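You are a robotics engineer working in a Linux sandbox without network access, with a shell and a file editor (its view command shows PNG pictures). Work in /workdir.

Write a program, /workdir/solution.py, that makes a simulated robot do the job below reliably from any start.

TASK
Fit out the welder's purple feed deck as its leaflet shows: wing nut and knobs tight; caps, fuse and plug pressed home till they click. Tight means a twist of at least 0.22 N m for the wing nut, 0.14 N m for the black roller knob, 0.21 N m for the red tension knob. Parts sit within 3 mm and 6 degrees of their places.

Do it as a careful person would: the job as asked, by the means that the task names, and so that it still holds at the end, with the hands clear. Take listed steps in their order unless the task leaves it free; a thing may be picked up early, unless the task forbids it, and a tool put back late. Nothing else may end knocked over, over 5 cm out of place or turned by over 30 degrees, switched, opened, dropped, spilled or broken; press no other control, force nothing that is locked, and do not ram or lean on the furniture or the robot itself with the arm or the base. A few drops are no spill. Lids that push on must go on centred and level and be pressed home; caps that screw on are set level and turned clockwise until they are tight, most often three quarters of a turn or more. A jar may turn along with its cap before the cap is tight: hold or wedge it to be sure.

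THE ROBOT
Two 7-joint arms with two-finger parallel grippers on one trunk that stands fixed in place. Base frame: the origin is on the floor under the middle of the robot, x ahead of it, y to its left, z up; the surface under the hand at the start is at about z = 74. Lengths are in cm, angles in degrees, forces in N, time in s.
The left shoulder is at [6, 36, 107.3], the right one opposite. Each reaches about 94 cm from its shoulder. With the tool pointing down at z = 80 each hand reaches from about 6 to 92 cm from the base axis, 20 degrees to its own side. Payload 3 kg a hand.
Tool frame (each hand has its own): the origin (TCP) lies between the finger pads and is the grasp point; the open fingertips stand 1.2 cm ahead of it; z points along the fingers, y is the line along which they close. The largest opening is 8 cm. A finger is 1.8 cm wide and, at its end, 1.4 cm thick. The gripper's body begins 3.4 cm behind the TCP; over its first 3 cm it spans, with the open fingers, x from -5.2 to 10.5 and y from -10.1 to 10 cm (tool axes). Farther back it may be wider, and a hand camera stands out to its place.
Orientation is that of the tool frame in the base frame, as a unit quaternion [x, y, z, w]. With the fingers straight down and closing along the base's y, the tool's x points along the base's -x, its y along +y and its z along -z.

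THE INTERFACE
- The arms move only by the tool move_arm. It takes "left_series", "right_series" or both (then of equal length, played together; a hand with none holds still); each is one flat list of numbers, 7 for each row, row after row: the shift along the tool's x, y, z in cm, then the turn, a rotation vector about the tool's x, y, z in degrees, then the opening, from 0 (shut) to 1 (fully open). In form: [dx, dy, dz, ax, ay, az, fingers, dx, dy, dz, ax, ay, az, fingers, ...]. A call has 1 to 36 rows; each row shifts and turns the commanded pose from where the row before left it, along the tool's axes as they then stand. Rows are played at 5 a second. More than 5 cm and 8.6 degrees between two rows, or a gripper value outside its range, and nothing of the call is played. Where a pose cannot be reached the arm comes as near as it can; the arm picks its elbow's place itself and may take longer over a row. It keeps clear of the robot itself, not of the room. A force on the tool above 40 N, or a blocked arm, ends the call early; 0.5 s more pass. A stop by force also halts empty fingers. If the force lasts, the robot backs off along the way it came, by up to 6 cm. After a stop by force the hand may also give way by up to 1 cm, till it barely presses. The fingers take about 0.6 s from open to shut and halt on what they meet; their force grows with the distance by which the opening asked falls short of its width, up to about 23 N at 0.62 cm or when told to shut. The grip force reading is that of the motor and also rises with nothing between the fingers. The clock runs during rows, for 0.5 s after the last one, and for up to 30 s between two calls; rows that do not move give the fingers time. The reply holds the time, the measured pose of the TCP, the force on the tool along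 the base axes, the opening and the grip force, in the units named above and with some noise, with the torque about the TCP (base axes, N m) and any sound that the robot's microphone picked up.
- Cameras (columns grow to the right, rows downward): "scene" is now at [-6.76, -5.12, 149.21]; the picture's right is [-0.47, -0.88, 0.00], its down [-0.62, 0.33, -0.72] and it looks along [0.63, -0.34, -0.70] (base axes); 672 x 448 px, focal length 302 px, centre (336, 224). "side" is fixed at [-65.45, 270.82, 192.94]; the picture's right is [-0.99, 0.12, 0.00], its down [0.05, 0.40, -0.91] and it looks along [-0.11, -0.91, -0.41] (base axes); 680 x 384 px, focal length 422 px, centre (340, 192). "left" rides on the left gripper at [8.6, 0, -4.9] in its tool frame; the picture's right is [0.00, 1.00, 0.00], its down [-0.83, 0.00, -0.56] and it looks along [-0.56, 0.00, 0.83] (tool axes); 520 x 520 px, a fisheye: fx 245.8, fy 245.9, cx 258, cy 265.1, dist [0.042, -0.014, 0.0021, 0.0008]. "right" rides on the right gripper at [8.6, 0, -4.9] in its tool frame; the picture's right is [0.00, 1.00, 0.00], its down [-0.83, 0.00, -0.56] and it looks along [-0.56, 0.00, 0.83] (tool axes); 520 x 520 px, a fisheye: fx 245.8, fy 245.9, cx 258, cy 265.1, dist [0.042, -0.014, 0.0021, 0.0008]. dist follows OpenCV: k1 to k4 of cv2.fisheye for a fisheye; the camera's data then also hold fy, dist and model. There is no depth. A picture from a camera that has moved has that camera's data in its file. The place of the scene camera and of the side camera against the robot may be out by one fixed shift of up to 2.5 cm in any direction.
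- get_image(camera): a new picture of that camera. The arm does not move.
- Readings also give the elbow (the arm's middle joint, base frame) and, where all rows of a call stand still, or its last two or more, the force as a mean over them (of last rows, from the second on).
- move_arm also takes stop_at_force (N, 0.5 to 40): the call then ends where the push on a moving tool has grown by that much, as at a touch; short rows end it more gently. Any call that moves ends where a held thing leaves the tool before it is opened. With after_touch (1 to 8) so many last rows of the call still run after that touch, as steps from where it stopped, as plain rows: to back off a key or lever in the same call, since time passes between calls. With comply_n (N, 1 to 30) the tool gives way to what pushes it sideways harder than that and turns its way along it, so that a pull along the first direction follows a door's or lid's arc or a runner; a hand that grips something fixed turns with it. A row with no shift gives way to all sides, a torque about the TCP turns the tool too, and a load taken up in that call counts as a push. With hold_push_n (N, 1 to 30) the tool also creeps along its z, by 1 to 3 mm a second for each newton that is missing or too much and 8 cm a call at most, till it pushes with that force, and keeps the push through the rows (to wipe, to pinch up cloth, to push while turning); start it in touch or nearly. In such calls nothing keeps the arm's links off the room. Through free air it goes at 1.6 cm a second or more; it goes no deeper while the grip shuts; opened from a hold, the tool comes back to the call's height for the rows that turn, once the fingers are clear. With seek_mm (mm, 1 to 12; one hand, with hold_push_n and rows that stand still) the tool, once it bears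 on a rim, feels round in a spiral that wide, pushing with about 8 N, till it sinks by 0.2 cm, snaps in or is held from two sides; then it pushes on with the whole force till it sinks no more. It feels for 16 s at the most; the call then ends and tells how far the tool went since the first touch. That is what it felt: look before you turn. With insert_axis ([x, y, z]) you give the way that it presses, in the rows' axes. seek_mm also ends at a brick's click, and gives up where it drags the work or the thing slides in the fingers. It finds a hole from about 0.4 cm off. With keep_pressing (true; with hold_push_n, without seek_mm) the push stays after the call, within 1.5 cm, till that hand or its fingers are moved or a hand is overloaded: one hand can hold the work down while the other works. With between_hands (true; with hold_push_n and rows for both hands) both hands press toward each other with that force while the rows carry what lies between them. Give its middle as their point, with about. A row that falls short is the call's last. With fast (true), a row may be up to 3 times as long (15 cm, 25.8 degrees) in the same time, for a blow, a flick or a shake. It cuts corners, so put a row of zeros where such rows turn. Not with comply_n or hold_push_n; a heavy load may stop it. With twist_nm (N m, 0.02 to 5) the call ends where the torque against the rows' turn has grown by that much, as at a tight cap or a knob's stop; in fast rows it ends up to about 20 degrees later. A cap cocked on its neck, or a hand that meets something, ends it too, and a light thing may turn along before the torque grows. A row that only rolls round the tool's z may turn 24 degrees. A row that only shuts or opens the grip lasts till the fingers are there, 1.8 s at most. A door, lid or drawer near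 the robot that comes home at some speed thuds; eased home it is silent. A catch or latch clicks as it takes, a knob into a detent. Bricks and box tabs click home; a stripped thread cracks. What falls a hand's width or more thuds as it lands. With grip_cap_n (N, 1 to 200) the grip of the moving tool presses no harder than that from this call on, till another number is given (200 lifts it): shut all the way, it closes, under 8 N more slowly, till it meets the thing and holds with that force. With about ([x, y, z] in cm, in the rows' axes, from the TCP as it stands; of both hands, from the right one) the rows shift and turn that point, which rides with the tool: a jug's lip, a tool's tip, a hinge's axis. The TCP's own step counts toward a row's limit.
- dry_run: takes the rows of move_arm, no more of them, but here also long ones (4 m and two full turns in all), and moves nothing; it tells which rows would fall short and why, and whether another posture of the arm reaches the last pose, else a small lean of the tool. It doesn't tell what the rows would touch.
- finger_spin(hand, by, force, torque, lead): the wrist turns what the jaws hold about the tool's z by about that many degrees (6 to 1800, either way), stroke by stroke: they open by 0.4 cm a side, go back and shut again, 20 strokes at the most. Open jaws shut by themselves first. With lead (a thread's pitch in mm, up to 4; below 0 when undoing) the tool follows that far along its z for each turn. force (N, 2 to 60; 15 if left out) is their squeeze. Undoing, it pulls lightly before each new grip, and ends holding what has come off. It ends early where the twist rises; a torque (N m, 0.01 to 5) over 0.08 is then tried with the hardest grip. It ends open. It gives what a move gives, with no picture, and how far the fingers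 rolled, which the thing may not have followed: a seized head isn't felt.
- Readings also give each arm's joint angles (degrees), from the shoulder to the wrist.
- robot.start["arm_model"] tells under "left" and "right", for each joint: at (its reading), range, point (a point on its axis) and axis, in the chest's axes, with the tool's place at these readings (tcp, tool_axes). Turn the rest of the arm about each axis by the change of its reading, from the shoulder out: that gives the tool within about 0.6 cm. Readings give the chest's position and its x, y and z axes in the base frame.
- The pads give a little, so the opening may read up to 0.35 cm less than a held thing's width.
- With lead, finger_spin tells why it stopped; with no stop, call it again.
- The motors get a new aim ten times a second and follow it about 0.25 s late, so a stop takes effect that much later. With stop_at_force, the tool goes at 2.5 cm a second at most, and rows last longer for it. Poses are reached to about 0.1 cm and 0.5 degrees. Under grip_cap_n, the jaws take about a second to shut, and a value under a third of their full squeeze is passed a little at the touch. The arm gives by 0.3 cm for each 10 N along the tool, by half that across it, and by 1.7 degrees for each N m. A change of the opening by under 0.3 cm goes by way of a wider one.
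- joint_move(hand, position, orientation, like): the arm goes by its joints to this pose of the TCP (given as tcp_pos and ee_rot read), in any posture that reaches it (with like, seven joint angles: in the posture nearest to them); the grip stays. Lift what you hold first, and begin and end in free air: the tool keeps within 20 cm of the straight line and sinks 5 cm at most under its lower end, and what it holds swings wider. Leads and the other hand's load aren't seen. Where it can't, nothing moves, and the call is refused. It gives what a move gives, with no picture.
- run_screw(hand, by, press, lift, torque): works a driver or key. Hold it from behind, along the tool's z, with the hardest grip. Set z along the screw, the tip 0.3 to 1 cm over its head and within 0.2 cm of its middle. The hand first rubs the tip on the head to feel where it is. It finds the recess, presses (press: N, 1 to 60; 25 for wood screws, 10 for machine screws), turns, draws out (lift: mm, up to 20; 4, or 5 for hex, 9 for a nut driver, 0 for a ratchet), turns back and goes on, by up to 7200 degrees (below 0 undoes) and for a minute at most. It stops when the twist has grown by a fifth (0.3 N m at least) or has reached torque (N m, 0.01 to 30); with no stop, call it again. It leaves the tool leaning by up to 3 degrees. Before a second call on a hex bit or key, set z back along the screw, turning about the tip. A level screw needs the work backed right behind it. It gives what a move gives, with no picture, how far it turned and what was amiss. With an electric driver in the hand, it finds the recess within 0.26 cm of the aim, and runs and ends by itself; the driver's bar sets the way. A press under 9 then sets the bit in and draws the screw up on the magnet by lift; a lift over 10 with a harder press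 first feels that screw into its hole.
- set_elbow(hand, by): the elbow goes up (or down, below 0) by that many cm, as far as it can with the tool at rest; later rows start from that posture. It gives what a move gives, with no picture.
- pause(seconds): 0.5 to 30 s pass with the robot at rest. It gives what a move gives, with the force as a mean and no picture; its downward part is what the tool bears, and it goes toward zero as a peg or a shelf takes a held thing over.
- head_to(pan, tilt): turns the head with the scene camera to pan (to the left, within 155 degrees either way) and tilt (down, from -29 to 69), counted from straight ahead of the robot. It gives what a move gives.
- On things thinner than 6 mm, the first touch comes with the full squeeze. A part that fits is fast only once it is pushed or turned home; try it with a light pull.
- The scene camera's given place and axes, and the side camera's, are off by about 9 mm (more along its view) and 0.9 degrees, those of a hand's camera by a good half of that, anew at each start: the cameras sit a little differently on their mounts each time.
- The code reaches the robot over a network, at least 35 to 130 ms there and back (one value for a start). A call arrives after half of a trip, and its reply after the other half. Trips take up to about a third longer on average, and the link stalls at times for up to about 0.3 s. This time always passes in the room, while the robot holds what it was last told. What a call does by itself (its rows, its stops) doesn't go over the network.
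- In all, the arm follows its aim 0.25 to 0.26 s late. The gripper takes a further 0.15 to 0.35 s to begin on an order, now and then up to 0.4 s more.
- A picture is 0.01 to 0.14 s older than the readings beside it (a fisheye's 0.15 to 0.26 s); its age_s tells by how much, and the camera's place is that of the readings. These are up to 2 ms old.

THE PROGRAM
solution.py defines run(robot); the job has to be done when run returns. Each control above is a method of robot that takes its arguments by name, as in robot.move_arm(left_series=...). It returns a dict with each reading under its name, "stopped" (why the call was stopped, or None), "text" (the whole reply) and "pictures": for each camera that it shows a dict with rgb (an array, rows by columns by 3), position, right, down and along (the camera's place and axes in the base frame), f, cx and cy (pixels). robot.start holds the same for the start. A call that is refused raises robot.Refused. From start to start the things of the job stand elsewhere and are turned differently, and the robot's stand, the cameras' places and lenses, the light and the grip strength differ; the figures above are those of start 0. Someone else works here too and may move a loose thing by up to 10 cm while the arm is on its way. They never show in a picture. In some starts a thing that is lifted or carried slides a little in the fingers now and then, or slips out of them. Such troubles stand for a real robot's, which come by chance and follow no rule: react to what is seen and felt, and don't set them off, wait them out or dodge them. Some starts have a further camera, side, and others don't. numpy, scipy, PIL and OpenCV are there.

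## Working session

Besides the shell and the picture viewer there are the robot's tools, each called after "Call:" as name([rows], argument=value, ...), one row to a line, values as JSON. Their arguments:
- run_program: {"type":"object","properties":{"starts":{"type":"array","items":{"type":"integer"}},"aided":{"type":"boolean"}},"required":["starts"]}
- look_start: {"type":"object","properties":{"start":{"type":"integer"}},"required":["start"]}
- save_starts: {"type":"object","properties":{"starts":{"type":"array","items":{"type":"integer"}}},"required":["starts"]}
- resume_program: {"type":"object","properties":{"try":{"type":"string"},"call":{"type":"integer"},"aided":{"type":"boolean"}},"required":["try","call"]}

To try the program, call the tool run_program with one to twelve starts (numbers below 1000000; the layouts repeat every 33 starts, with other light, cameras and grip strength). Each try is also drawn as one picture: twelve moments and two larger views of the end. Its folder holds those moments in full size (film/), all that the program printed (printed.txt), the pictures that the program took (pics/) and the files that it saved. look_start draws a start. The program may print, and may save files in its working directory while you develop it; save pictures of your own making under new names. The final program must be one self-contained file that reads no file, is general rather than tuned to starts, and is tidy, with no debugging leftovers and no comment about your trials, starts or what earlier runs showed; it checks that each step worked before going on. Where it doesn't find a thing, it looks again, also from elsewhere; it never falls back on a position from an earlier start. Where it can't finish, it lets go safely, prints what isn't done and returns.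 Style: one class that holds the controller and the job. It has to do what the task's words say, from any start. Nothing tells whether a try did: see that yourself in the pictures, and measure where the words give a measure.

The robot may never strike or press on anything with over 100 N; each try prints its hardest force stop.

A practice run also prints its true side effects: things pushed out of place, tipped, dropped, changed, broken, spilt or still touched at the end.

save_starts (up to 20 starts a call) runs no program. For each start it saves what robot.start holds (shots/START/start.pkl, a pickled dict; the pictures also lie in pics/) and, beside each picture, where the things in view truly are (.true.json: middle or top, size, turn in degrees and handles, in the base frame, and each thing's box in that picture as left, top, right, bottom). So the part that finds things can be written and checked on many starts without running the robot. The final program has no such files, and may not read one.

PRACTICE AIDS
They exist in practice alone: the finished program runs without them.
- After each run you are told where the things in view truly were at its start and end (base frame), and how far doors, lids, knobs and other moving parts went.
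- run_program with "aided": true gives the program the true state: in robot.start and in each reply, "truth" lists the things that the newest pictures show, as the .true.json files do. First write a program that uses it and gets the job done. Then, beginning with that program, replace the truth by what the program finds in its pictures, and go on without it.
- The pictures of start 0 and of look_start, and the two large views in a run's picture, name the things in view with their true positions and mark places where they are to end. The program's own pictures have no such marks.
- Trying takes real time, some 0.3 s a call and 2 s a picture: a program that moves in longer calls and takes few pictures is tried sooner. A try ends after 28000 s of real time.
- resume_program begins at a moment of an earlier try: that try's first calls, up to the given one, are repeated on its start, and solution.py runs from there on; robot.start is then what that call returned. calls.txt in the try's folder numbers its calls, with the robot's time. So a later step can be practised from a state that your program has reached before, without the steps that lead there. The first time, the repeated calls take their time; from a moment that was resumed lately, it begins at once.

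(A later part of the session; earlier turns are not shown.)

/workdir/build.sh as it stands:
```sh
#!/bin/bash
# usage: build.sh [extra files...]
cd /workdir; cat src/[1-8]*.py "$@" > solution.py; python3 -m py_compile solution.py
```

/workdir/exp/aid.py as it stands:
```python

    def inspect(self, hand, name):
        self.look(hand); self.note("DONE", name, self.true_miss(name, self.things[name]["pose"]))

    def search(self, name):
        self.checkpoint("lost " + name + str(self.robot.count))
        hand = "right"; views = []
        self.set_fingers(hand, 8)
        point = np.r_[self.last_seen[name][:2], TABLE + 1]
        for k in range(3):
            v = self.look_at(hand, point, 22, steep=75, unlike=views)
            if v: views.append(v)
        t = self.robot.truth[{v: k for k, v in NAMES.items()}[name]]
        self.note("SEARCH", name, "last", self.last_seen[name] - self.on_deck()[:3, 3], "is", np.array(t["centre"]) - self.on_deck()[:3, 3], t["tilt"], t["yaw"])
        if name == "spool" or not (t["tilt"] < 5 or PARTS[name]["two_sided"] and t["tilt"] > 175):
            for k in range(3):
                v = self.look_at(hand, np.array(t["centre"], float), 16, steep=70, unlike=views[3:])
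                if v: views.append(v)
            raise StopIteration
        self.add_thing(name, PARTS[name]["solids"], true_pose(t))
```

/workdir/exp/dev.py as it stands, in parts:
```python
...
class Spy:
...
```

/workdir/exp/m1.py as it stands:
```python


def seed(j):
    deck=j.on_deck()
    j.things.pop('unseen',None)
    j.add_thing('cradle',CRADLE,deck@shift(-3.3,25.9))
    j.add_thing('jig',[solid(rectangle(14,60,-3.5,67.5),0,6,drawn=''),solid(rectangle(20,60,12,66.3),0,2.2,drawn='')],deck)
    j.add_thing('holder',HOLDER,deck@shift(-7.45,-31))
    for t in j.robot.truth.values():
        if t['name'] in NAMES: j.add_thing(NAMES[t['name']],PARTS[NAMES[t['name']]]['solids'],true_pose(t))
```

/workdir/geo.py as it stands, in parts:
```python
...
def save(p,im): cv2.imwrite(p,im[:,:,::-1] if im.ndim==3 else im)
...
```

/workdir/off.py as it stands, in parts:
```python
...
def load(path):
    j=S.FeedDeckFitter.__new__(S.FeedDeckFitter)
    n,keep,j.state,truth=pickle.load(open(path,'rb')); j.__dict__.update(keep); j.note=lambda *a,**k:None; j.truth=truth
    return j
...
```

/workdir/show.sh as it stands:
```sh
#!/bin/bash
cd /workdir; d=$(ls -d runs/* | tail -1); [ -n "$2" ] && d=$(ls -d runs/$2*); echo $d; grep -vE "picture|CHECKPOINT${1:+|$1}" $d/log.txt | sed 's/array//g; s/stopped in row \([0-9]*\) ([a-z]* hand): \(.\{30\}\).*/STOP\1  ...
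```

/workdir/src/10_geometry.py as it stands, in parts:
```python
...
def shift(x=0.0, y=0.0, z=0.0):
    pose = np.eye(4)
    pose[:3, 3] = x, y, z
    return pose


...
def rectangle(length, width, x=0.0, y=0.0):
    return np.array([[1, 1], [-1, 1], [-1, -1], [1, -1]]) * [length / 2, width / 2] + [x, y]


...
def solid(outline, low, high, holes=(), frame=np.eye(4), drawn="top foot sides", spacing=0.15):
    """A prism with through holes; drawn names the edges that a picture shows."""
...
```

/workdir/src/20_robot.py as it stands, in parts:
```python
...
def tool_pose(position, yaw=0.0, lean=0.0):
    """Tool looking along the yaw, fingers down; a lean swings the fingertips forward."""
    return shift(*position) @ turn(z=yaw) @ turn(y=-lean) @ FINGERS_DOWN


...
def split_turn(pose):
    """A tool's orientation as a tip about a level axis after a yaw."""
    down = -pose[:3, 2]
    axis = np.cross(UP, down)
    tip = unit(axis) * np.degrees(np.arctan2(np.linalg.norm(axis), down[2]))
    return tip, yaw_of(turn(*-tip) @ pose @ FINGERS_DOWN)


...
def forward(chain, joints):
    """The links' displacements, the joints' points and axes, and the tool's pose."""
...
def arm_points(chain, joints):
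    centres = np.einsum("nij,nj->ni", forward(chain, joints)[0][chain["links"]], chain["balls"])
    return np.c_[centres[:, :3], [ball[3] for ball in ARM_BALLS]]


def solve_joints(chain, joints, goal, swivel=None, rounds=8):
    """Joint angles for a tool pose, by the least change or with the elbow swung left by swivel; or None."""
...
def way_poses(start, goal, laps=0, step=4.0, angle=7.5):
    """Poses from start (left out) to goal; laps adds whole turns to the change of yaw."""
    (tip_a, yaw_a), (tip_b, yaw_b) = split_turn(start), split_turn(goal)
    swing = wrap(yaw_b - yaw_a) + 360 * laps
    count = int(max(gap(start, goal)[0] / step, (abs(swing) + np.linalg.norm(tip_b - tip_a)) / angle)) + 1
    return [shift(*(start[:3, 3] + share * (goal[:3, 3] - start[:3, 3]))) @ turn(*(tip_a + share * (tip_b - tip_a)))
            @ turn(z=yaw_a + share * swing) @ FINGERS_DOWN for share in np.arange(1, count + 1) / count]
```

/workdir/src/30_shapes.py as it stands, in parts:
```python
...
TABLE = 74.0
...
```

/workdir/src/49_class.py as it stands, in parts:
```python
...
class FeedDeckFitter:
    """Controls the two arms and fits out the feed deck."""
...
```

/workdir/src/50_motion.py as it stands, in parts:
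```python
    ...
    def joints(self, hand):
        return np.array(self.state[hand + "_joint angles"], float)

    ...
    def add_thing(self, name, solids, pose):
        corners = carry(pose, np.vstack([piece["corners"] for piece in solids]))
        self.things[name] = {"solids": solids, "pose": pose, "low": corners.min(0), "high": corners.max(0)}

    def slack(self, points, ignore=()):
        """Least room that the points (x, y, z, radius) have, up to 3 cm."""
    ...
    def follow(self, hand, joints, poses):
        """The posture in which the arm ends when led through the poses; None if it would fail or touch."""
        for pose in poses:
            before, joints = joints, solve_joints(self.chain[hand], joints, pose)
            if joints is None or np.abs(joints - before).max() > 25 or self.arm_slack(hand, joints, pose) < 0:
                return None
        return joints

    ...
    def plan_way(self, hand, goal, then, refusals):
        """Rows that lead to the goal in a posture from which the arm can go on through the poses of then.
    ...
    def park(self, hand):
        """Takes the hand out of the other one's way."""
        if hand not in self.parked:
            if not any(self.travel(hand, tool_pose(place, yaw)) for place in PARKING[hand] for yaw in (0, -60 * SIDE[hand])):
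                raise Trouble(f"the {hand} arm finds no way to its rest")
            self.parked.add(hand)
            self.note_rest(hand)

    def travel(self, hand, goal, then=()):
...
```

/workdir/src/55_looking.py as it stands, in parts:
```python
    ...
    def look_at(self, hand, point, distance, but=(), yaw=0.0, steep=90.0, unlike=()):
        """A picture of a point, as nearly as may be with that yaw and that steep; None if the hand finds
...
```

```bash
cd /workdir && cat > lg.sh <<'E'
#!/bin/bash
# lg.sh run from to [exclude]
cd /workdir; awk -v a=$2 -v b=$3 '{n=substr($1,2)+0} n>=a && n<=b' runs/$1/log.txt | grep -vE "picture|CHECKPOINT${4:+|$4}" | sed 's/array//g; s/stopped in row \([0-9]*\) ([a-z]* hand): \(.\{24\}\).*/STOP\1 \2/; s/  */ /g; s/\[ /[/g; s/ \]/]/g; s/ None *$//' | cut -c1-${W:-170}
E
chmod +x lg.sh; for s in 5 14 15 16 17 19; do echo "== $s"; grep -E "TROUBLE|SEARCH|DROP|SET DOWN|REFUSED|blocked|SEEK" runs/027_start$s/log.txt | sed 's/array//g; s/stopped in row \([0-9]*\) ([a-z]* hand): \(.\{24\}\).*/STOP\1 \2/; s/  */ /g' | uniq -f2 | cut -c1-170; done; ./lg.sh 027_start19 195 260
```

```text
== 5
[447] 731.2 SEEK height -0.02 [ 0.01 -0.06 -0.02] | at [ 0.25 -4.14 7.32] yaw 90.57 F [-0.69 -0.22 1.31] T [ 0.02 0.02 -0.02] w 1.22 44.20 STOP5 it sank and bears again,
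[478] 791.5 SEEK height 0.07 [0. 0.05 0.07] | at [ 0.23 -11.48 7.49] yaw 90.00 F [-0.07 0.29 0.89] T [0.02 0. 0.05] w 1.25 44.00 STOP5 it sank and bears again,
[717] 1141.5 blocked | at [ 26.71 -19.34 3.17] yaw 8.19 F [ 0.1 -0.1 -0.6] T [-0.01 0.01 -0.03] w 2.21 0.00 STOP17 the force on the tool ch
[717] 1141.5 TROUBLE the fingers met something on their way round the fuse
[729] 1159.7 SEARCH fuse last [ 27.35 -19.16 1.36] is [ 27.26 -19.2 1.3 ] 0 99.00
[788] 1247.7 SEEK height 0.81 [0.04 0.04 0.81] | at [ -6.47 -10.38 8.16] yaw 89.68 F [-0.39 0.29 1.85] T [ 0.06 -0.01 0.03] w 1.35 43.90 STOP5 it sank and bears again,
== 14
[275] 502.7 TROUBLE the drive roller is not where it was
[289] 530.0 SEARCH drive roller last [ 14.13 -28.32 0.6 ] is [ 18.96 -24.03 0.61] 0 127.00
[409] 735.3 SET DOWN inlet guide tilt 0.00
[423] 765.5 TROUBLE the right arm was stopped on its way (STOP9 the arm was blocked; the
== 15
[438] 709.1 SEEK height 1.12 [ 0.09 -0.13 1.12] | at [ 0.13 -4.21 8.38] yaw 87.25 F [-0.06 0.7 1.96] T [0. 0. 0.01] w 1.23 30.20 STOP5 it sank and bears again,
[583] 839.5 TROUBLE the inlet guide does not go onto its place
[585] 842.2 SET DOWN inlet guide tilt 0.41
[603] 868.0 SEARCH inlet guide last [-18.94 -2.67 1.62] is [-18.94 -2.67 1.61] 0 180.00
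[650] 931.4 SET DOWN outlet guide tilt 0.00
[670] 966.3 SEARCH outlet guide last [-19.44 -26.63 1.72] is [-19.34 -26.57 1.61] 0 -89.00
[698] 1016.6 SEEK height 1.22 [0.02 0.29 1.22] | at [ 0. -10.86 8.47] yaw 85.70 F [0. 0.02 1.42] T [0.01 0.01 0. ] w 1.27 30.40 STOP5 it sank and bears again,
[850] 1151.0 TROUBLE the outlet guide does not go onto its place
[852] 1154.0 SET DOWN outlet guide tilt 0.58
[871] 1181.4 SEARCH outlet guide last [-19.18 -11.68 1.64] is [-19.14 -11.67 1.61] 0 0.00
[898] 1221.6 SEEK height -0.02 [-0.04 -0.04 -0.02] | at [ 0.32 -10.99 7.23] yaw 87.73 F [ 0.44 -0.15 0.98] T [-0.03 0.01 -0.03] w 1.26 29.70 STOP5 it sank and bears again
[938] 1274.6 blocked | at [ 18.57 -12.51 1.26] yaw -7.22 F [-0.2 -0.1 -0.1] T [0.01 0. 0.01] w 3.63 0.10 STOP17 the force on the tool ch
[938] 1274.6 TROUBLE the fingers met something on their way round the idler bearing
[949] 1288.8 SEARCH idler bearing last [ 18.06 -12.76 0.41] is [ 18.06 -12.77 0.41] 0 -67.00
[1177] 1632.0 SEEK height 0.92 [-0.01 0.04 0.92] | at [-6.46 -3.86 7.81] yaw 86.50 F [-0.6 0.1 1.77] T [ 0.04 -0.03 -0.02] w 1.12 30.20 STOP5 it sank and bears again,
== 16
[194] 356.5 SET DOWN wing nut tilt 0.00
[212] 385.9 SEARCH wing nut last [-22.04 24.13 1.21] is [-22.33 24.04 1.18] 0 179.00
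[509] 858.2 SET DOWN idler bearing tilt 0.00
[526] 883.3 SEARCH idler bearing last [-19.06 6.02 0.44] is [-19.13 6.14 0.38] 0 -112.00
== 17
[311] 531.7 DROP | at [ 5.5 -9.44 13.09] yaw 10.91 F [-1.7 -0.4 0.6] T [ 0.03 -0.14 -0.01] w 0.00 18.90 STOP8 the held thing left the 
[311] 531.7 TROUBLE the drive roller slipped out of the fingers
[312] 533.7 SEARCH drive roller last [ 5.52 -9.43 12.31] is [ 13.38 -11.19 0.59] 0 84.00
[469] 768.8 SEEK height -0.11 [-0.13 -0. -0.11] | at [ 0.29 -4.01 7.14] yaw 88.70 F [-0.68 0.21 1.28] T [ 0.05 -0.01 0.01] w 1.24 26.80 STOP5 it sank and bears again,
== 19
[341] 519.8 TROUBLE the wing nut does not get tight
[344] 523.0 SET DOWN wing nut tilt 0.10
[344] 523.0 TROUBLE there is no spot to set the wing nut down
[347] 556.0 SET DOWN wing nut tilt 0.10
[347] 556.0 TROUBLE there is no spot to set the wing nut down
[350] 587.1 SET DOWN wing nut tilt 0.10
[350] 587.1 TROUBLE there is no spot to set the wing nut down
[353] 620.2 SET DOWN wing nut tilt 0.10
[353] 620.2 TROUBLE there is no spot to set the wing nut down
[356] 653.5 SET DOWN wing nut tilt 0.10
[356] 653.5 TROUBLE there is no spot to set the wing nut down
[359] 686.7 SET DOWN wing nut tilt 0.10
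[359] 686.7 TROUBLE there is no spot to set the wing nut down
[362] 720.0 SET DOWN wing nut tilt 0.10
[362] 720.0 TROUBLE there is no spot to set the wing nut down
[199] 340.9 over [-0. -0. 1.48] | at [0.03 8.08 14.13] yaw 14.70 F [0.1 0. 0.5] T [-0.01 -0.02 0.] w 2.32 41.60
[200] 344.7 down False height -0.03 of 1.15 | at [0.09 8.09 12.61] yaw 14.83 F [0.9 0.2 7.2] T [0. -0.07 -0.02] w 2.32 40.70
[204] 349.1 DONE collar (([-0. , -0.05, 0.02]), 0)
[204] 349.1 TAKE wing nut left lean 0 yaw -16.00 opening 2.86 turns False
[209] 359.7 refit wing nut [11.06 26.1 -0.] moved 0.08 yaw 164.20 share 0.73 miss (([-0.06, -0.06, 0.02]), 0)
[221] 372.8 shut [0.01 -0. 0.02] | at [11.09 26.16 1.8] yaw -15.87 F [0.1 0.46 0.31] T [0.01 -0.03 -0.04] w 1.56 40.90
[223] 373.6 hold wing nut moved [-0.01 -0.09 -0.02] [0. -0. 0.] share 0.74 true-held (([-0.08, -0.12, -0.]), 0)
[227] 382.8 seating 0.00 90.00
[229] 383.6 hold wing nut moved [0. 0. -0.08] [-0. -0.1 4.53] share 0.43 true-held (([-0.03, -0.11, -0.]), 0)
[229] 383.6 deck seen off [0.01 -0.02] 0.01 0.84
[234] 388.2 over [0.01 0.01 1.1] | at [0.52 8.2 15.21] yaw 94.62 F [0.1 -0.1 -0.3] T [0.02 0.05 -0.01] w 1.55 40.80
[235] 389.5 down True height 0.85 of 0.75 | at [0.56 8.18 14.96] yaw 94.62 F [0.1 -0.7 0.2] T [0. -0.01 0.03] w 1.50 41.00 STOP4 the force on the tool ch
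[236] 393.1 first stroke | at [0.55 8.36 14.91] yaw -85.54 F [-0.9 3.1 3.4] T [0.01 0.05 0.03] w 1.50 41.30
[237] 394.8 pull | at [0.55 8.36 14.91] yaw -85.38 F [0.57 4.04 -2.26] T [0.02 -0.05 0.03] w 1.50 40.90
[238] 398.5 first stroke | at [0.56 8.26 14.78] yaw 106.51 F [-2.2 1.6 2.8] T [0.04 0.05 0.01] w 1.48 41.00 STOP15 the force on the tool pa
[239] 400.2 pull | at [0.56 8.27 14.78] yaw 106.51 F [3.56 -3.78 -6.56] T [-0.04 0. -0.02] w 1.48 41.30
[245] 408.8 regrip 1 | at [0.56 8.21 14.79] yaw 94.62 F [2.2 -0.32 -0.11] T [0.01 0. 0.] w 1.56 41.20
[246] 409.6 stroke 1 | at [0.56 8.21 14.79] yaw 94.46 F [3.8 -3. -0.7] T [0. 0.02 0.02] w 1.56 41.00
[250] 415.0 regrip 2 | at [0.57 8.2 14.79] yaw 94.62 F [0.81 0.12 -0.05] T [-0.03 -0.02 0.02] w 1.56 40.90
[251] 415.8 stroke 2 | at [0.57 8.2 14.79] yaw 94.62 F [1.6 0.3 0.1] T [0.03 0. 0.] w 1.56 40.50
[259] 423.6 regrip 3 | at [0.56 8.21 14.66] yaw 94.62 F [1.64 -0.5 -0.06] T [-0.01 -0.02 0.] w 1.55 41.60
[260] 424.4 stroke 3 | at [0.56 8.21 14.66] yaw 94.62 F [2.2 0.1 -0.3] T [-0.01 -0.06 0.02] w 1.55 41.40
```

```bash
cd /workdir && ./lg.sh 027_start15 420 452 ; echo ...; ./lg.sh 027_start15 680 702; echo; grep "deck seen" runs/027_start15/log.txt | cut -d' ' -f1,6- | tr '\n' ';'; echo; echo; ./lg.sh 027_start5 708 760 "deck seen|hold"; echo; ./lg.sh 027_start14 398 428; sed -n '410,424p' runs/027_start14/replies.txt | cut -c1-330
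```

```text
[423] 688.2 shut [0. 0. 0.02] | at [-17.16 -5.91 3.23] yaw -41.94 F [-0.13 -0.01 0.06] T [0. 0.03 0.01] w 1.23 29.90
[425] 689.0 hold inlet guide moved [0.01 0.02 -0.] [0. -0. 0.] share 0.64 true-held (([0.05, 0.01, 0.05]), 0)
[429] 698.1 seating 0.00 89.94
[431] 698.9 hold inlet guide moved [-0.02 0.01 0.04] [0.05 -0.41 -2.31] share 0.49 true-held (([0.02, -0.07, 0.02]), 1)
[431] 698.9 deck seen off [-0.21 0.06] -1.03 0.84
[436] 703.2 over [-0. -0.01 1.49] | at [0.28 -4.11 8.75] yaw 86.76 F [-0.4 0.7 -0.6] T [-0.03 -0.03 0.02] w 1.23 30.30
[437] 705.3 down True height 1.03 of 1.20 | at [0.25 -4.09 8.29] yaw 86.76 F [0.7 0.2 0.1] T [0. -0.01 0.02] w 1.23 30.10 STOP8 the force on the tool ch
[438] 709.1 SEEK height 1.12 [0.09 -0.13 1.12] | at [0.13 -4.21 8.38] yaw 87.25 F [-0.06 0.7 1.96] T [0. 0. 0.01] w 1.23 30.20 STOP5 it sank and bears again,
[447] 715.8 over [0.04 0.1 1.54] | at [0.39 -4.13 8.8] yaw 86.68 F [1.2 0.4 0.4] T [0.01 -0.01 0.05] w 1.23 30.50
[448] 717.9 down True height 1.13 of 1.20 | at [0.48 -4.2 8.39] yaw 86.68 F [0.9 -0.1 -0.7] T [0.03 0.03 -0.03] w 1.23 29.60 STOP7 the force on the tool ch
...
[681] 982.5 hold outlet guide moved [-0.03 0.04 -0.03] [-0. -0. 0.] share 0.70 true-held (([0.04, -0.05, 0.06]), 0)
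[685] 993.7 seating 0.00 88.90
[687] 994.4 hold outlet guide moved [-0.03 -0.03 0.03] [0.04 -0.57 -3.32] share 0.75 true-held (([0.04, 0.04, -0.04]), 1)
[687] 994.4 deck seen off [0.04 0.04] 0.03 0.84
[696] 1001.7 over [-0. -0.1 1.54] | at [0.39 -10.9 8.79] yaw 85.87 F [0.6 -0.3 -0.4] T [-0.02 0.01 0.] w 1.27 30.20
[697] 1003.8 down True height 1.09 of 1.20 | at [0.3 -10.96 8.34] yaw 85.87 F [0.3 0.4 -0.2] T [-0.02 0. 0.01] w 1.27 29.90 STOP8 the force on the tool ch
[698] 1016.6 SEEK height 1.22 [0.02 0.29 1.22] | at [0. -10.86 8.47] yaw 85.70 F [0. 0.02 1.42] T [0.01 0.01 0.] w 1.27 30.40 STOP5 it sank and bears again,

[80] [ 0.02 -0.02] 0.02 0.91;[106] [-0.02 -0.04] 0.09 0.86;[150] [-0.   -0.03] 0.06 0.92;[176] [-0.    0.01] 0.04 0.87;[205] [-0.03  0.01] -0.01 0.84;[295] [ 0.02 -0.03] -0.02 0.90;[325] [0.03 0.01] -0.11 0.83;[431] [-0.21  0.06] -1.03 0.84;[623] [0.01 0.01] -0.01 0.83;[687] [0.04 0.04] 0.03 0.84;[888] [0.05 0.04] 0.02 0.81;[917] [0.03 0.02] 0.06 0.91;[963] [-0.02  0.05] 0.11 0.85;[990] [ 0.04 -0.  ] 0.07 0.88;[1027] [0.01 0.03] 0.15 0.88;[1064] [0.02 0.06] -0.04 0.88;[1168] [ 0.01 -0.02] 0.05 0.79;[1202] [0.04 0.01] -0.02 0.77;

[708] 1126.4 DONE red knob (([-0.05, -0. , 0.]), 0)
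[708] 1126.4 TAKE fuse right lean 30 yaw 9.00 opening 2.20 turns False
[712] 1133.6 refit fuse [27.34 -19.19 0.] moved 0.10 yaw 98.05 share 0.77 miss (([-0.09, -0.04, -0.06]), 0)
[717] 1141.5 blocked | at [26.71 -19.34 3.17] yaw 8.19 F [0.1 -0.1 -0.6] T [-0.01 0.01 -0.03] w 2.21 0.00 STOP17 the force on the tool ch
[717] 1141.5 TROUBLE the fingers met something on their way round the fuse
[729] 1159.7 SEARCH fuse last [27.35 -19.16 1.36] is [27.26 -19.2 1.3] 0 99.00
[729] 1159.7 TAKE fuse right lean -30 yaw -171.00 opening 2.20 turns False
[733] 1168.0 refit fuse [27.28 -19.23 0.] moved 0.04 yaw 98.40 share 0.91 miss (([-0.04, 0.01, -0.06]), 0)
[737] 1175.3 shut [-0.05 0. 0.06] | at [26.79 -19.27 3.06] yaw -171.58 F [0.15 0.12 0.03] T [-0.01 -0.01 0.01] w 1.51 44.20
[741] 1182.4 seating 0.00 -179.95
[752] 1191.0 over [-0.01 0.04 1.73] | at [-6.93 -3.8 8.8] yaw -179.76 F [0.4 -0.3 -0.5] T [0.02 0.02 0.05] w 1.51 43.90
[753] 1194.2 down True height 0.47 of 1.40 | at [-6.91 -3.78 7.54] yaw 179.88 F [-1.6 0.8 -2.2] T [0.01 0.02 0.05] w 1.51 43.90 STOP13 the force on the tool ch

[398] 716.3 DONE black knob (([-0. , 0.01, 0.01]), 0)
[398] 716.3 TAKE inlet guide right lean -50 yaw 54.00 opening 2.50 turns False
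[402] 725.2 refit inlet guide [13.58 -34.35 0.01] moved 0.04 yaw -126.10 share 0.98 miss (([-0.02, 0.03, -0.05]), 0)
[406] 732.9 shut [0.05 -0. -0.01] | at [13.87 -33.92 3.43] yaw 54.20 F [-0.16 0.05 0.16] T [0.01 0. -0.02] w 1.26 34.20
[408] 733.7 hold inlet guide moved [-0.01 -0.03 0.02] [-0. -0. 0.] share 0.93 true-held (([-0.01, 0.02, 0.05]), 0)
[409] 735.3 SET DOWN inlet guide tilt 0.00
[413] 745.2 hold inlet guide moved [0.05 0.01 -0.13] [-0.42 -0.94 0.34] share 0.67 true-held (([0.04, -0.03, 0.03]), 0)
[423] 765.5 TROUBLE the right arm was stopped on its way (STOP9 the arm was blocked; the
[410] move_arm {'right_series': 36} right joints allow a turn about the tool's z of: [180.0, -210.0]
[411] move_arm {'right_series': 1} right joints allow a turn about the tool's z of: [180.0, -210.0]
[412] move_arm {'right_series': 1} right joints allow a turn about the tool's z of: [180.0, -210.0]
[413] get_image {'camera': 'right'} 
[414] move_arm {'right_series': 8} right joints allow a turn about the tool's z of: [180.0, -210.0]
[415] move_arm {'right_series': 10, 'stop_at_force': 3} right joints allow a turn about the tool's z of: [180.0, -210.0] stopped in row 6 (right hand): the force on the tool changed by as much as was asked; the commanded pose now lies on the row's line, as far along as the tool got
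[416] move_arm {'right_series': 3} right joints allow a turn about the tool's z of: [180.0, -210.0]
[417] move_arm {'right_series': 6} right joints allow a turn about the tool's z of: [180.0, -210.0]
[418] move_arm {'right_series': 3} right joints allow a turn about the tool's z of: [180.0, -210.0]
[419] move_arm {'right_series': 10} right joints allow a turn about the tool's z of: [140.0, -180.0]
[420] move_arm {'right_series': 1} right joints allow a turn about the tool's z of: [140.0, -180.0]
[421] get_image {'camera': 'right'} 
[422] joint_move {'hand': 'right'} 
[423] move_arm {'right_series': 14} right joints allow a turn about the tool's z of: [100.0, -250.0] the right forearm leant on something, up to 34 N stops so far: 1 stopped in row 9 (right hand): the arm was blocked; the commanded pose is now the measured one
[424] move_arm {'right_series': 3} right joints allow a turn about the tool's z of: [100.0, -250.0] stops so far: 1
```

```bash
cd /workdir && W=140 ./lg.sh 027_start15 325 412 | sed 's/yaw //; s/| at //'; sed -n '425,440p' runs/027_start14/replies.txt | sed 's/[a-z]* joints allow[^]]*]//g' | cut -c1-150; grep -E "^\[4(2|3)[0-9]\]" runs/027_start14/log.txt | grep picture | head -3
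```

```text
[325] 523.5 hold black knob moved [0.01 -0. -0.02] [0.01 0.46 0.] share 0.47 true-held (([0.06, 0.01, 0.09]), 0)
[325] 523.5 deck seen off [0.03 0.01] -0.11 0.83
[334] 530.9 over [0. -0.05 0.9] [-1.17 -7.49 9.69] 104.95 F [-0.1 -0.4 0.3] T [0.03 -0.01 -0.02] w 2.48 30.10
[335] 532.3 down True height 0.58 of 0.60 [-1.28 -7.46 9.37] 104.95 F [-0.2 0.5 0.1] T [0.01 0.04 -0.03] w 2.48 29.90 STOP4 the for
[336] 535.8 first stroke [-1.27 -7.52 9.32] -75.46 F [-3.3 -1.8 6.2] T [0.01 0.06 0.02] w 2.48 29.80
[337] 537.6 pull [-1.27 -7.52 9.32] -75.37 F [-0.13 -2.67 -1.17] T [-0.01 0. -0.04] w 2.48 29.80
[338] 539.5 first stroke [-1.39 -7.35 9.58] -156.57 F [-4.5 1.6 5.] T [0.11 0.06 0.03] w 2.49 30.30
[339] 541.3 pull [-1.39 -7.35 9.59] -156.82 F [-4.9 2.03 -6.14] T [0.09 0.05 -0.02] w 2.46 30.30
[345] 550.0 regrip 1 [-1.44 -7.59 9.38] 104.79 F [-8.18 -1.77 1.83] T [-0.03 0.04 0.05] w 2.52 30.60
[346] 552.9 stroke 1 [-1.55 -7.2 9.33] -74.79 F [-9.4 6.6 2.] T [0.03 -0.02 -0.05] w 2.51 29.40
[349] 558.8 regrip 2 [-1.42 -7.67 9.35] 104.86 F [-5.58 -1.35 0.99] T [-0.04 0.07 0.] w 2.52 30.00
[350] 561.8 stroke 2 [-1.56 -7.16 9.3] -75.05 F [-12.7 8.8 3.8] T [0.12 0.09 -0.03] w 2.52 30.40
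[353] 567.5 regrip 3 [-1.45 -7.52 9.32] 104.70 F [-8.53 -1.32 1.85] T [-0.02 0.1 0.02] w 2.47 30.80
[354] 570.4 stroke 3 [-1.54 -7.25 9.28] -75.05 F [-9.8 6.4 3.7] T [0.18 0.08 0.01] w 2.51 29.80
[360] 578.3 regrip 4 [-1.47 -7.59 9.22] 105.11 F [-5.73 -2.13 1.47] T [-0.02 0.12 0.02] w 2.47 29.90
[361] 581.5 stroke 4 [-1.56 -7.18 9.17] -75.21 F [-9.8 5.6 2.7] T [0.03 0.12 -0.05] w 2.47 29.90
[364] 587.4 regrip 5 [-1.46 -7.59 9.18] 104.95 F [-6.8 -2.33 1.12] T [0.02 0.03 0.] w 2.45 30.20
[365] 590.3 stroke 5 [-1.57 -7.17 9.13] -74.73 F [-12. 6.6 3.9] T [0.04 0.14 -0.08] w 2.45 29.90
[370] 597.5 regrip 6 [-1.48 -7.58 9.11] 104.95 F [-8.36 -2.03 1.68] T [0. 0.1 0.01] w 2.48 29.50
[371] 600.6 stroke 6 [-1.57 -7.21 9.05] -75.37 F [-13.9 4.6 3.6] T [0.05 0.19 -0.03] w 2.48 30.20
[376] 607.6 regrip 7 [-1.47 -7.66 9.12] 104.79 F [-6.07 -2.05 0.91] T [-0.05 0.08 -0.01] w 2.49 29.90
[377] 610.9 stroke 7 [-1.58 -7.24 9.05] -75.14 F [-18.3 4.8 4.1] T [0.07 -0.11 -0.05] w 2.47 29.80
[381] 617.4 regrip 8 [-1.48 -7.55 8.99] 104.79 F [-6.17 -1.27 0.72] T [-0.04 0.15 0.04] w 2.50 30.10
[382] 620.3 stroke 8 [-1.57 -7.3 8.96] -74.89 F [-16.7 6.3 3.8] T [0.07 0.01 0.02] w 2.49 29.90
[385] 625.8 regrip 9 [-1.48 -7.62 8.85] 104.79 F [-8.69 -1.64 0.99] T [-0.05 0.07 0.06] w 2.52 30.20
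[386] 628.7 stroke 9 [-1.56 -7.34 8.81] -75.46 F [-12.8 2.1 0.3] T [0.04 0.16 -0.01] w 2.48 30.00
[390] 635.1 regrip 10 [-1.48 -7.59 8.85] 104.79 F [-7.25 -1.25 1.15] T [0. 0.13 0.05] w 2.48 30.30
[391] 638.1 stroke 10 [-1.58 -7.21 8.8] -74.73 F [-10.5 7. -0.3] T [0.01 0.05 -0.03] w 2.44 30.30
[394] 643.8 regrip 11 [-1.48 -7.62 8.85] 104.54 F [-8. -1.4 1.52] T [0.03 0.16 0.02] w 2.51 30.50
[395] 646.7 stroke 11 [-1.62 -7.2 8.78] -75.05 F [-11.7 9.2 0.8] T [-0.02 0.18 -0.02] w 2.51 30.10
[398] 652.6 regrip 12 [-1.48 -7.64 8.86] 104.95 F [-7.56 -2.04 1.02] T [-0.05 0.1 0.01] w 2.51 30.00
[399] 655.6 stroke 12 [-1.57 -7.33 8.77] -75.30 F [-11.7 3.8 1.5] T [0.05 0.07 0.] w 2.46 29.90
[404] 662.7 regrip 13 [-1.48 -7.7 8.78] 104.63 F [-6.48 -1.86 1.31] T [-0.02 0.11 0.03] w 2.52 29.90
[406] 666.5 twist 78.57 [-1.72 -7.47 8.75] 26.82 F [-0.18 -0.53 -0.01] T [-0.01 -0.01 0.15] w 2.48 29.80
[407] 667.7 twist 82.57 [-1.72 -7.46 8.75] 22.84 F [-3.83 1.56 1.16] T [-0.01 -0.05 0.17] w 2.48 30.20
[408] 668.8 twist 86.57 [-1.72 -7.45 8.75] 18.53 F [-4.31 1.79 0.78] T [-0.04 -0.01 0.17] w 2.48 29.80
[409] 670.0 twist 90.57 [-1.72 -7.44 8.75] 14.70 F [-3.82 2.28 0.52] T [-0.16 0.02 0.18] w 2.48 30.00
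[410] 671.1 twist 94.57 [-1.66 -7.42 8.75] 11.25 F [-0.03 2.44 -0.05] T [-0.04 0.05 0.45] w 2.47 30.30
[425] move_arm {'right_series': 8}  stops so far: 1
[426] move_arm {'right_series': 1}  stops so far: 1
[427] get_image {'camera': 'right'} 
[428] joint_move {'hand': 'right'} stops so far: 1
[429] move_arm {'right_series': 14}  the right forearm leant on something, up to 29 N stops so far: 2 stopped in row 9 (right hand): the arm was block
[430] move_arm {'right_series': 3}  the right forearm leant on something, up to 15 N stops so far: 2
[431] move_arm {'right_series': 8}  the right forearm leant on something, up to 15 N stops so far: 2
[432] move_arm {'right_series': 1}  stops so far: 2
[433] get_image {'camera': 'right'} 
[434] joint_move {'hand': 'right'} stops so far: 2
[435] move_arm {'right_series': 14}  the right forearm leant on something, up to 14 N stops so far: 3 stopped in row 9 (right hand): the arm was block
[436] move_arm {'right_series': 3}  the right forearm leant on something, up to 12 N stops so far: 3
[437] move_arm {'right_series': 8}  the right forearm leant on something, up to 14 N stops so far: 3
[438] move_arm {'right_series': 1}  stops so far: 3
[439] get_image {'camera': 'right'} 
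[440] joint_move {'hand': 'right'} stops so far: 3
[421] 758.7 picture 56 right [ 47.39 -42.87  88.51] yaw 30.35 tip 24.08
[427] 770.1 picture 57 right [ 47.3  -42.85  88.43] yaw 29.86 tip 24.03
[433] 779.3 picture 58 right [ 47.23 -42.89  88.41] yaw 29.98 tip 24.05
```

```bash
cd /workdir && python3 - <<'E'
from PIL import Image
im=Image.open('runs/027_start14/film.png'); print(im.size); im.crop((0,400,1280,1000)).save('v/a.png')
E
```

```text
(1280, 1000)
```

View /workdir/v/a.png

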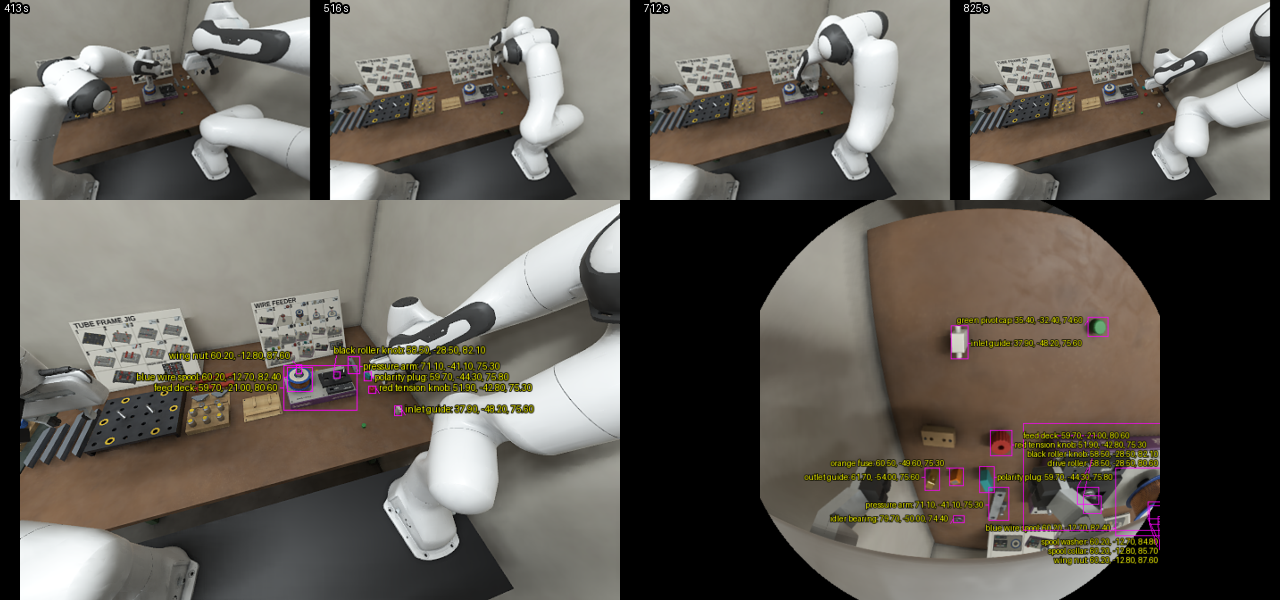

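```bash
cd /workdir && ls runs/027_start14/ck_lost* && cat > t28.py <<'E'
from off import *
import glob
fs=sorted(glob.glob('runs/027_start14/ck_lost_inlet*'))
for f in fs[:3]:
    j=load(f); h='right'; q=j.joints(h); print(f[-12:],q,j.pose(h)[:3,3],split_turn(j.pose(h)),j.state['right_elbow'],'slack',j.slack(arm_points(j.chain[h],q)))
    print(np.round(arm_points(j.chain[h],q)[:,1]-arm_points(j.chain[h],q)[:,3],1), j.things['wall']['high'][1])
j=load(fs[1]); j.note=lambda *a,**k:None
tool=tool_pose((47.39,-42.87,88.51)); 
L=pickle.load(open('runs/027_start14/log.pkl','rb')); s=L['shots'][57]
class R: 
    def __getattr__(s,n): raise SystemExit
j=load(fs[1]); q=j.follow(h,j.joints(h),way_poses(j.aim[h],s['tool'])); print('at look',q)
j.state['right_joint angles']=q; j.aim[h]=s['tool']
def go(hand,goal,then=()):
    p=j.plan_way(hand,goal,then,0)
    if p is None: return False
    print('goal',goal[:3,3],split_turn(goal),len(p[0]),p[1],len(p[2]))
    q=p[1]
    for pose in p[2]:
        q=solve_joints(j.chain[h],q,pose); print(q,forward(j.chain[h],q)[1][3],round(j.slack(arm_points(j.chain[h],q)),1))
    raise SystemExit
j.go=go
j.look_at(h,np.r_[j.last_seen['inlet guide'][:2],75],22,steep=75,unlike=[{'camera':s['nominal']}])
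E
python3 t28.py
```

```text
runs/027_start14/ck_lost_drive_roller278.pkl
runs/027_start14/ck_lost_inlet_guide417.pkl
runs/027_start14/ck_lost_inlet_guide423.pkl
runs/027_start14/ck_lost_inlet_guide429.pkl
runs/027_start14/ck_lost_inlet_guide435.pkl
runs/027_start14/ck_lost_inlet_guide441.pkl
runs/027_start14/ck_lost_inlet_guide447.pkl
runs/027_start14/ck_lost_inlet_guide453.pkl
runs/027_start14/ck_lost_inlet_guide459.pkl
guide417.pkl [  9.4  26.3 -23.2 131.1  -2.6  73.2 -14.6] [ 38.46 -48.2   81.4 ] (array([-0.23, 50.05,  0.  ]), np.float64(0.25296108805461487)) [27.18, -35.97, 132.29] slack 3.0
[-42.6 -41.9 -41.9 -37.2 -48.8 -46.  -47.4 -42.2 -41.7 -44.2 -52.5] -59.912379193209624
guide423.pkl [-132.7   20.8  115.9  156.1  -43.7   43.3   22.9] [ 42.43 -46.    90.64] (array([-8.98,  3.45,  0.  ]), np.float64(-2.9906667211572797)) [6.22, -46.82, 137.88] slack 0.4501638607533591
[-46.6 -49.1 -51.8 -48.5 -59.5 -56.1 -54.9 -47.2 -44.2 -44.2 -52.3] -59.912379193209624
guide429.pkl [-130.1   22.8  112.8  156.   -46.    44.4   24.5] [ 42.35 -45.96  90.52] (array([-8.75,  3.35,  0.  ]), np.float64(-3.2206012049979864)) [5.7, -48.1, 137.64] slack -0.6703063771479707
[-47.1 -49.9 -52.9 -49.8 -60.6 -57.2 -55.9 -47.9 -44.8 -44.6 -52.6] -59.912379193209624
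at look [-118.33  -17.07  114.44  138.93    2.22   53.87  -37.12]
goal [ 38.31 -47.54  92.2 ] (array([10.39, -6.  ,  0.  ]), np.float64(59.99999999999999)) 0 [-27.33   7.72  22.46 138.27 -19.62  56.52 -20.32] 10
[-29.19   3.96  22.47 142.33 -16.35  52.07 -27.6 ] [ 16.1  -38.01 138.3 ] 3.0
[-30.62   0.31  22.1  146.2  -12.39  47.96 -35.57] [ 14.33 -37.3  138.86] 3.0
[-31.5   -3.19  21.25 149.85  -7.75  44.3  -44.2 ] [ 12.63 -36.53 139.28] 3.0
[-31.74  -6.5   19.81 153.23  -2.53  41.19 -53.42] [ 11.   -35.79 139.58] 3.0
[-31.29  -9.59  17.7  156.32   3.05  38.72 -63.03] [  9.44 -35.14 139.77] 3.0
[-30.25 -12.46  14.93 159.11   8.7   36.9  -72.83] [  7.92 -34.64 139.88] 3.0
[-28.82 -15.16  11.58 161.59  14.11  35.72 -82.6 ] [  6.41 -34.32 139.92] 3.0
[-27.22 -17.73   7.78 163.79  19.05  35.13 -92.18] [  4.9  -34.16 139.89] 3.0
[ -25.68  -20.23    3.67  165.73   23.33   35.08 -101.44] [  3.36 -34.13 139.8 ] 3.0
[ -25.68  -20.23    3.67  165.73   23.33   35.08 -101.44] [  3.36 -34.13 139.8 ] 3.0
```

```bash
cd /workdir && cat > exp/r7.py <<'E'

def run(robot):
    import pickle
    j=FeedDeckFitter(Spy(robot)); h='left'; rng=np.random.default_rng(int(abs(j.pose('left')[0,3])*100)); data=[]
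    j.add_thing("table",[solid(rectangle(110,300),-5,12,drawn="")],shift(75,0,TABLE))
    j.park('right'); 
    play=j.play
    def logged(hand,poses,rest=0,**o):
        poses=list(poses)
        for i in range(0,len(poses),3):
            q=j.joints(hand); a=j.aim[hand]; r=play(hand,poses[i:i+3]); data.append(('rows',q,a,poses[i:i+3],j.joints(hand),j.pose(hand),j.state['time']))
            if r: return r
    j.play=logged
    call=j.call
    def lcall(hand,control,/,**a):
        q=j.joints(hand); r=call(hand,control,**a)
        if control=='joint_move': data.append(('jm',q,a['like'],None,j.joints(hand),j.pose(hand),j.state['time']))
        return r
    j.call=lcall
    while j.state['time']<200:
        goal=tool_pose((rng.uniform(32,70),rng.uniform(5,52),rng.uniform(90,100)),rng.uniform(-180,180),rng.choice([0,0,20,-24,-45]))
        try: j.travel(h,goal)
        except Trouble as e: print(e)
    pickle.dump((j.chain[h],data),open('elbow.pkl','wb'))
E
./build.sh exp/aid.py exp/dev.py exp/m1.py exp/r7.py && echo ok
```

```text
ok
```

Call:
run_program(starts=[0,1,2], aided=true)

```text
start 0: the program ran to its end; ended at 210 s after 172 calls; force stops 0; side effects: none; picture: runs/028_start0/film.png
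truly, at the start (base frame, cm): brake washer middle [58.2, -1.5, 75.5], turned -90.0 degrees; blue wire spool middle [64.3, -5.5, 79.5], turned -90.0 degrees; spool washer middle [58.2, -9.0, 75.5], turned -90.0 degrees; spool collar middle [77.0, -16.7, 74.7], turned -9.0 degrees; drive roller middle [41.4, -62.4, 74.6], turned 101.0 degrees; inlet guide middle [48.0, -25.6, 75.6], turned 41.0 degrees; outlet guide middle [48.2, -55.0, 75.6], turned -150.0 degrees; pressure arm middle [68.2, -55.5, 75.3], turned -91.0 degrees; idler bearing middle [77.5, -47.8, 74.4], turned -38.0 degrees; wing nut middle [70.9, -8.1, 75.2], turned 57.0 degrees; black roller knob middle [50.9, -49.0, 74.9], turned -81.0 degrees; yellow bearing cap middle [63.1, -49.9, 74.6], turned -176.0 degrees; green pivot cap middle [74.6, -54.5, 74.6], turned -170.0 degrees; red tension knob middle [52.9, -62.6, 75.3], turned -44.0 degrees; orange fuse middle [77.8, -65.2, 75.3], turned -35.0 degrees; polarity plug middle [91.5, -54.1, 75.8], turned 25.0 degrees
truly, at the end (base frame, cm): brake washer middle [58.2, -1.5, 75.5], turned -90.0 degrees; blue wire spool middle [64.3, -5.5, 79.5], turned -90.0 degrees; spool washer middle [58.2, -9.0, 75.5], turned -90.0 degrees; spool collar middle [77.0, -16.7, 74.7], turned -9.0 degrees; drive roller middle [41.4, -62.4, 74.6], turned 101.0 degrees; inlet guide middle [48.0, -25.6, 75.6], turned 41.0 degrees; outlet guide middle [48.2, -55.0, 75.6], turned -150.0 degrees; pressure arm middle [68.2, -55.5, 75.3], turned -91.0 degrees; idler bearing middle [77.5, -47.8, 74.4], turned -38.0 degrees; wing nut middle [70.9, -8.1, 75.2], turned 57.0 degrees; black roller knob middle [50.9, -49.0, 74.9], turned -81.0 degrees; yellow bearing cap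 middle [63.1, -49.9, 74.6], turned -176.0 degrees; green pivot cap middle [74.6, -54.5, 74.6], turned -170.0 degrees; red tension knob middle [52.9, -62.6, 75.3], turned -44.0 degrees; orange fuse middle [77.8, -65.2, 75.3], turned -35.0 degrees; polarity plug middle [91.5, -54.1, 75.8], turned 25.0 degrees

start 1: the program ran to its end; ended at 207 s after 170 calls; force stops 0; side effects: none; picture: runs/028_start1/film.png
truly, at the start (base frame, cm): brake washer middle [58.2, 13.5, 75.5], turned -90.0 degrees; blue wire spool middle [64.3, 9.5, 79.5], turned -90.0 degrees; spool washer middle [58.2, 6.0, 75.5], turned -90.0 degrees; spool collar middle [50.6, -5.9, 74.7], turned -174.0 degrees; drive roller middle [47.5, -43.2, 74.6], turned -128.0 degrees; inlet guide middle [79.1, -35.4, 75.6], turned -81.0 degrees; outlet guide middle [61.8, -40.6, 75.6], turned -32.0 degrees; pressure arm middle [71.4, -39.7, 75.3], turned -90.0 degrees; idler bearing middle [64.3, -46.7, 74.4], turned -35.0 degrees; wing nut middle [42.8, 5.9, 75.2], turned 95.0 degrees; black roller knob middle [91.5, -38.5, 74.9], turned -127.0 degrees; yellow bearing cap middle [78.0, -28.3, 74.6], turned 47.0 degrees; green pivot cap middle [47.2, -24.1, 74.6], turned -40.0 degrees; red tension knob middle [54.3, -44.0, 75.3], turned 14.0 degrees; orange fuse middle [65.6, -51.3, 75.3], turned 4.0 degrees; polarity plug middle [77.2, -48.4, 75.8], turned 117.0 degrees
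truly, at the end (base frame, cm): brake washer middle [58.2, 13.5, 75.5], turned -90.0 degrees; blue wire spool middle [64.3, 9.5, 79.5], turned -90.0 degrees; spool washer middle [58.2, 6.0, 75.5], turned -90.0 degrees; spool collar middle [50.6, -5.9, 74.7], turned -174.0 degrees; drive roller middle [47.5, -43.2, 74.6], turned -128.0 degrees; inlet guide middle [79.1, -35.4, 75.6], turned -81.0 degrees; outlet guide middle [61.8, -40.6, 75.6], turned -32.0 degrees; pressure arm middle [71.4, -39.7, 75.3], turned -90.0 degrees; idler bearing middle [64.3, -46.7, 74.4], turned -35.0 degrees; wing nut middle [42.8, 5.9, 75.2], turned 95.0 degrees; black roller knob middle [91.5, -38.5, 74.9], turned -127.0 degrees; yellow bearing cap middle [78.0, -28.3, 74.6], turned 47.0 degrees; green pivot cap middle [47.2, -24.1, 74.6], turned -40.0 degrees; red tension knob middle [54.3, -44.0, 75.3], turned 14.0 degrees; orange fuse middle [65.6, -51.3, 75.3], turned 4.0 degrees; polarity plug middle [77.2, -48.4, 75.8], turned 117.0 degrees

start 2: the program ran to its end; ended at 203 s after 170 calls; force stops 0; side effects: none; picture: runs/028_start2/film.png
truly, at the start (base frame, cm): brake washer middle [68.2, 8.5, 75.5], turned -90.0 degrees; blue wire spool middle [74.3, 4.5, 79.5], turned -90.0 degrees; spool washer middle [67.9, 2.3, 75.5], turned -86.0 degrees; spool collar middle [89.2, -14.0, 74.7], turned 138.0 degrees; drive roller middle [88.8, -40.0, 74.6], turned 89.0 degrees; inlet guide middle [76.2, -38.2, 75.6], turned 178.0 degrees; outlet guide middle [72.7, -50.9, 75.6], turned 34.0 degrees; pressure arm middle [62.0, -51.0, 75.3], turned 109.0 degrees; idler bearing middle [84.6, -44.5, 74.4], turned 176.0 degrees; wing nut middle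 [53.2, -19.0, 75.2], turned -101.0 degrees; black roller knob middle [89.9, -29.1, 74.9], turned -57.0 degrees; yellow bearing cap middle [53.7, -27.2, 74.6], turned -174.0 degrees; green pivot cap middle [69.5, -44.5, 74.6], turned 120.0 degrees; red tension knob middle [78.1, -42.3, 75.3], turned -115.0 degrees; orange fuse middle [82.9, -48.9, 75.3], turned -79.0 degrees; polarity plug middle [61.4, -18.5, 75.8], turned -121.0 degrees
truly, at the end (base frame, cm): brake washer middle [68.2, 8.5, 75.5], turned -90.0 degrees; blue wire spool middle [74.3, 4.5, 79.5], turned -90.0 degrees; spool washer middle [67.9, 2.3, 75.5], turned -86.0 degrees; spool collar middle [89.2, -14.0, 74.7], turned 138.0 degrees; drive roller middle [88.8, -40.0, 74.6], turned 89.0 degrees; inlet guide middle [76.2, -38.2, 75.6], turned 178.0 degrees; outlet guide middle [72.7, -50.9, 75.6], turned 34.0 degrees; pressure arm middle [62.0, -51.0, 75.3], turned 109.0 degrees; idler bearing middle [84.6, -44.5, 74.4], turned 176.0 degrees; wing nut middle [53.2, -19.0, 75.2], turned -101.0 degrees; black roller knob middle [89.9, -29.1, 74.9], turned -57.0 degrees; yellow bearing cap middle [53.7, -27.2, 74.6], turned -174.0 degrees; green pivot cap middle [69.5, -44.5, 74.6], turned 120.0 degrees; red tension knob middle [78.1, -42.3, 75.3], turned -115.0 degrees; orange fuse middle [82.9, -48.9, 75.3], turned -79.0 degrees; polarity plug middle [61.4, -18.5, 75.8], turned -121.0 degrees
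```

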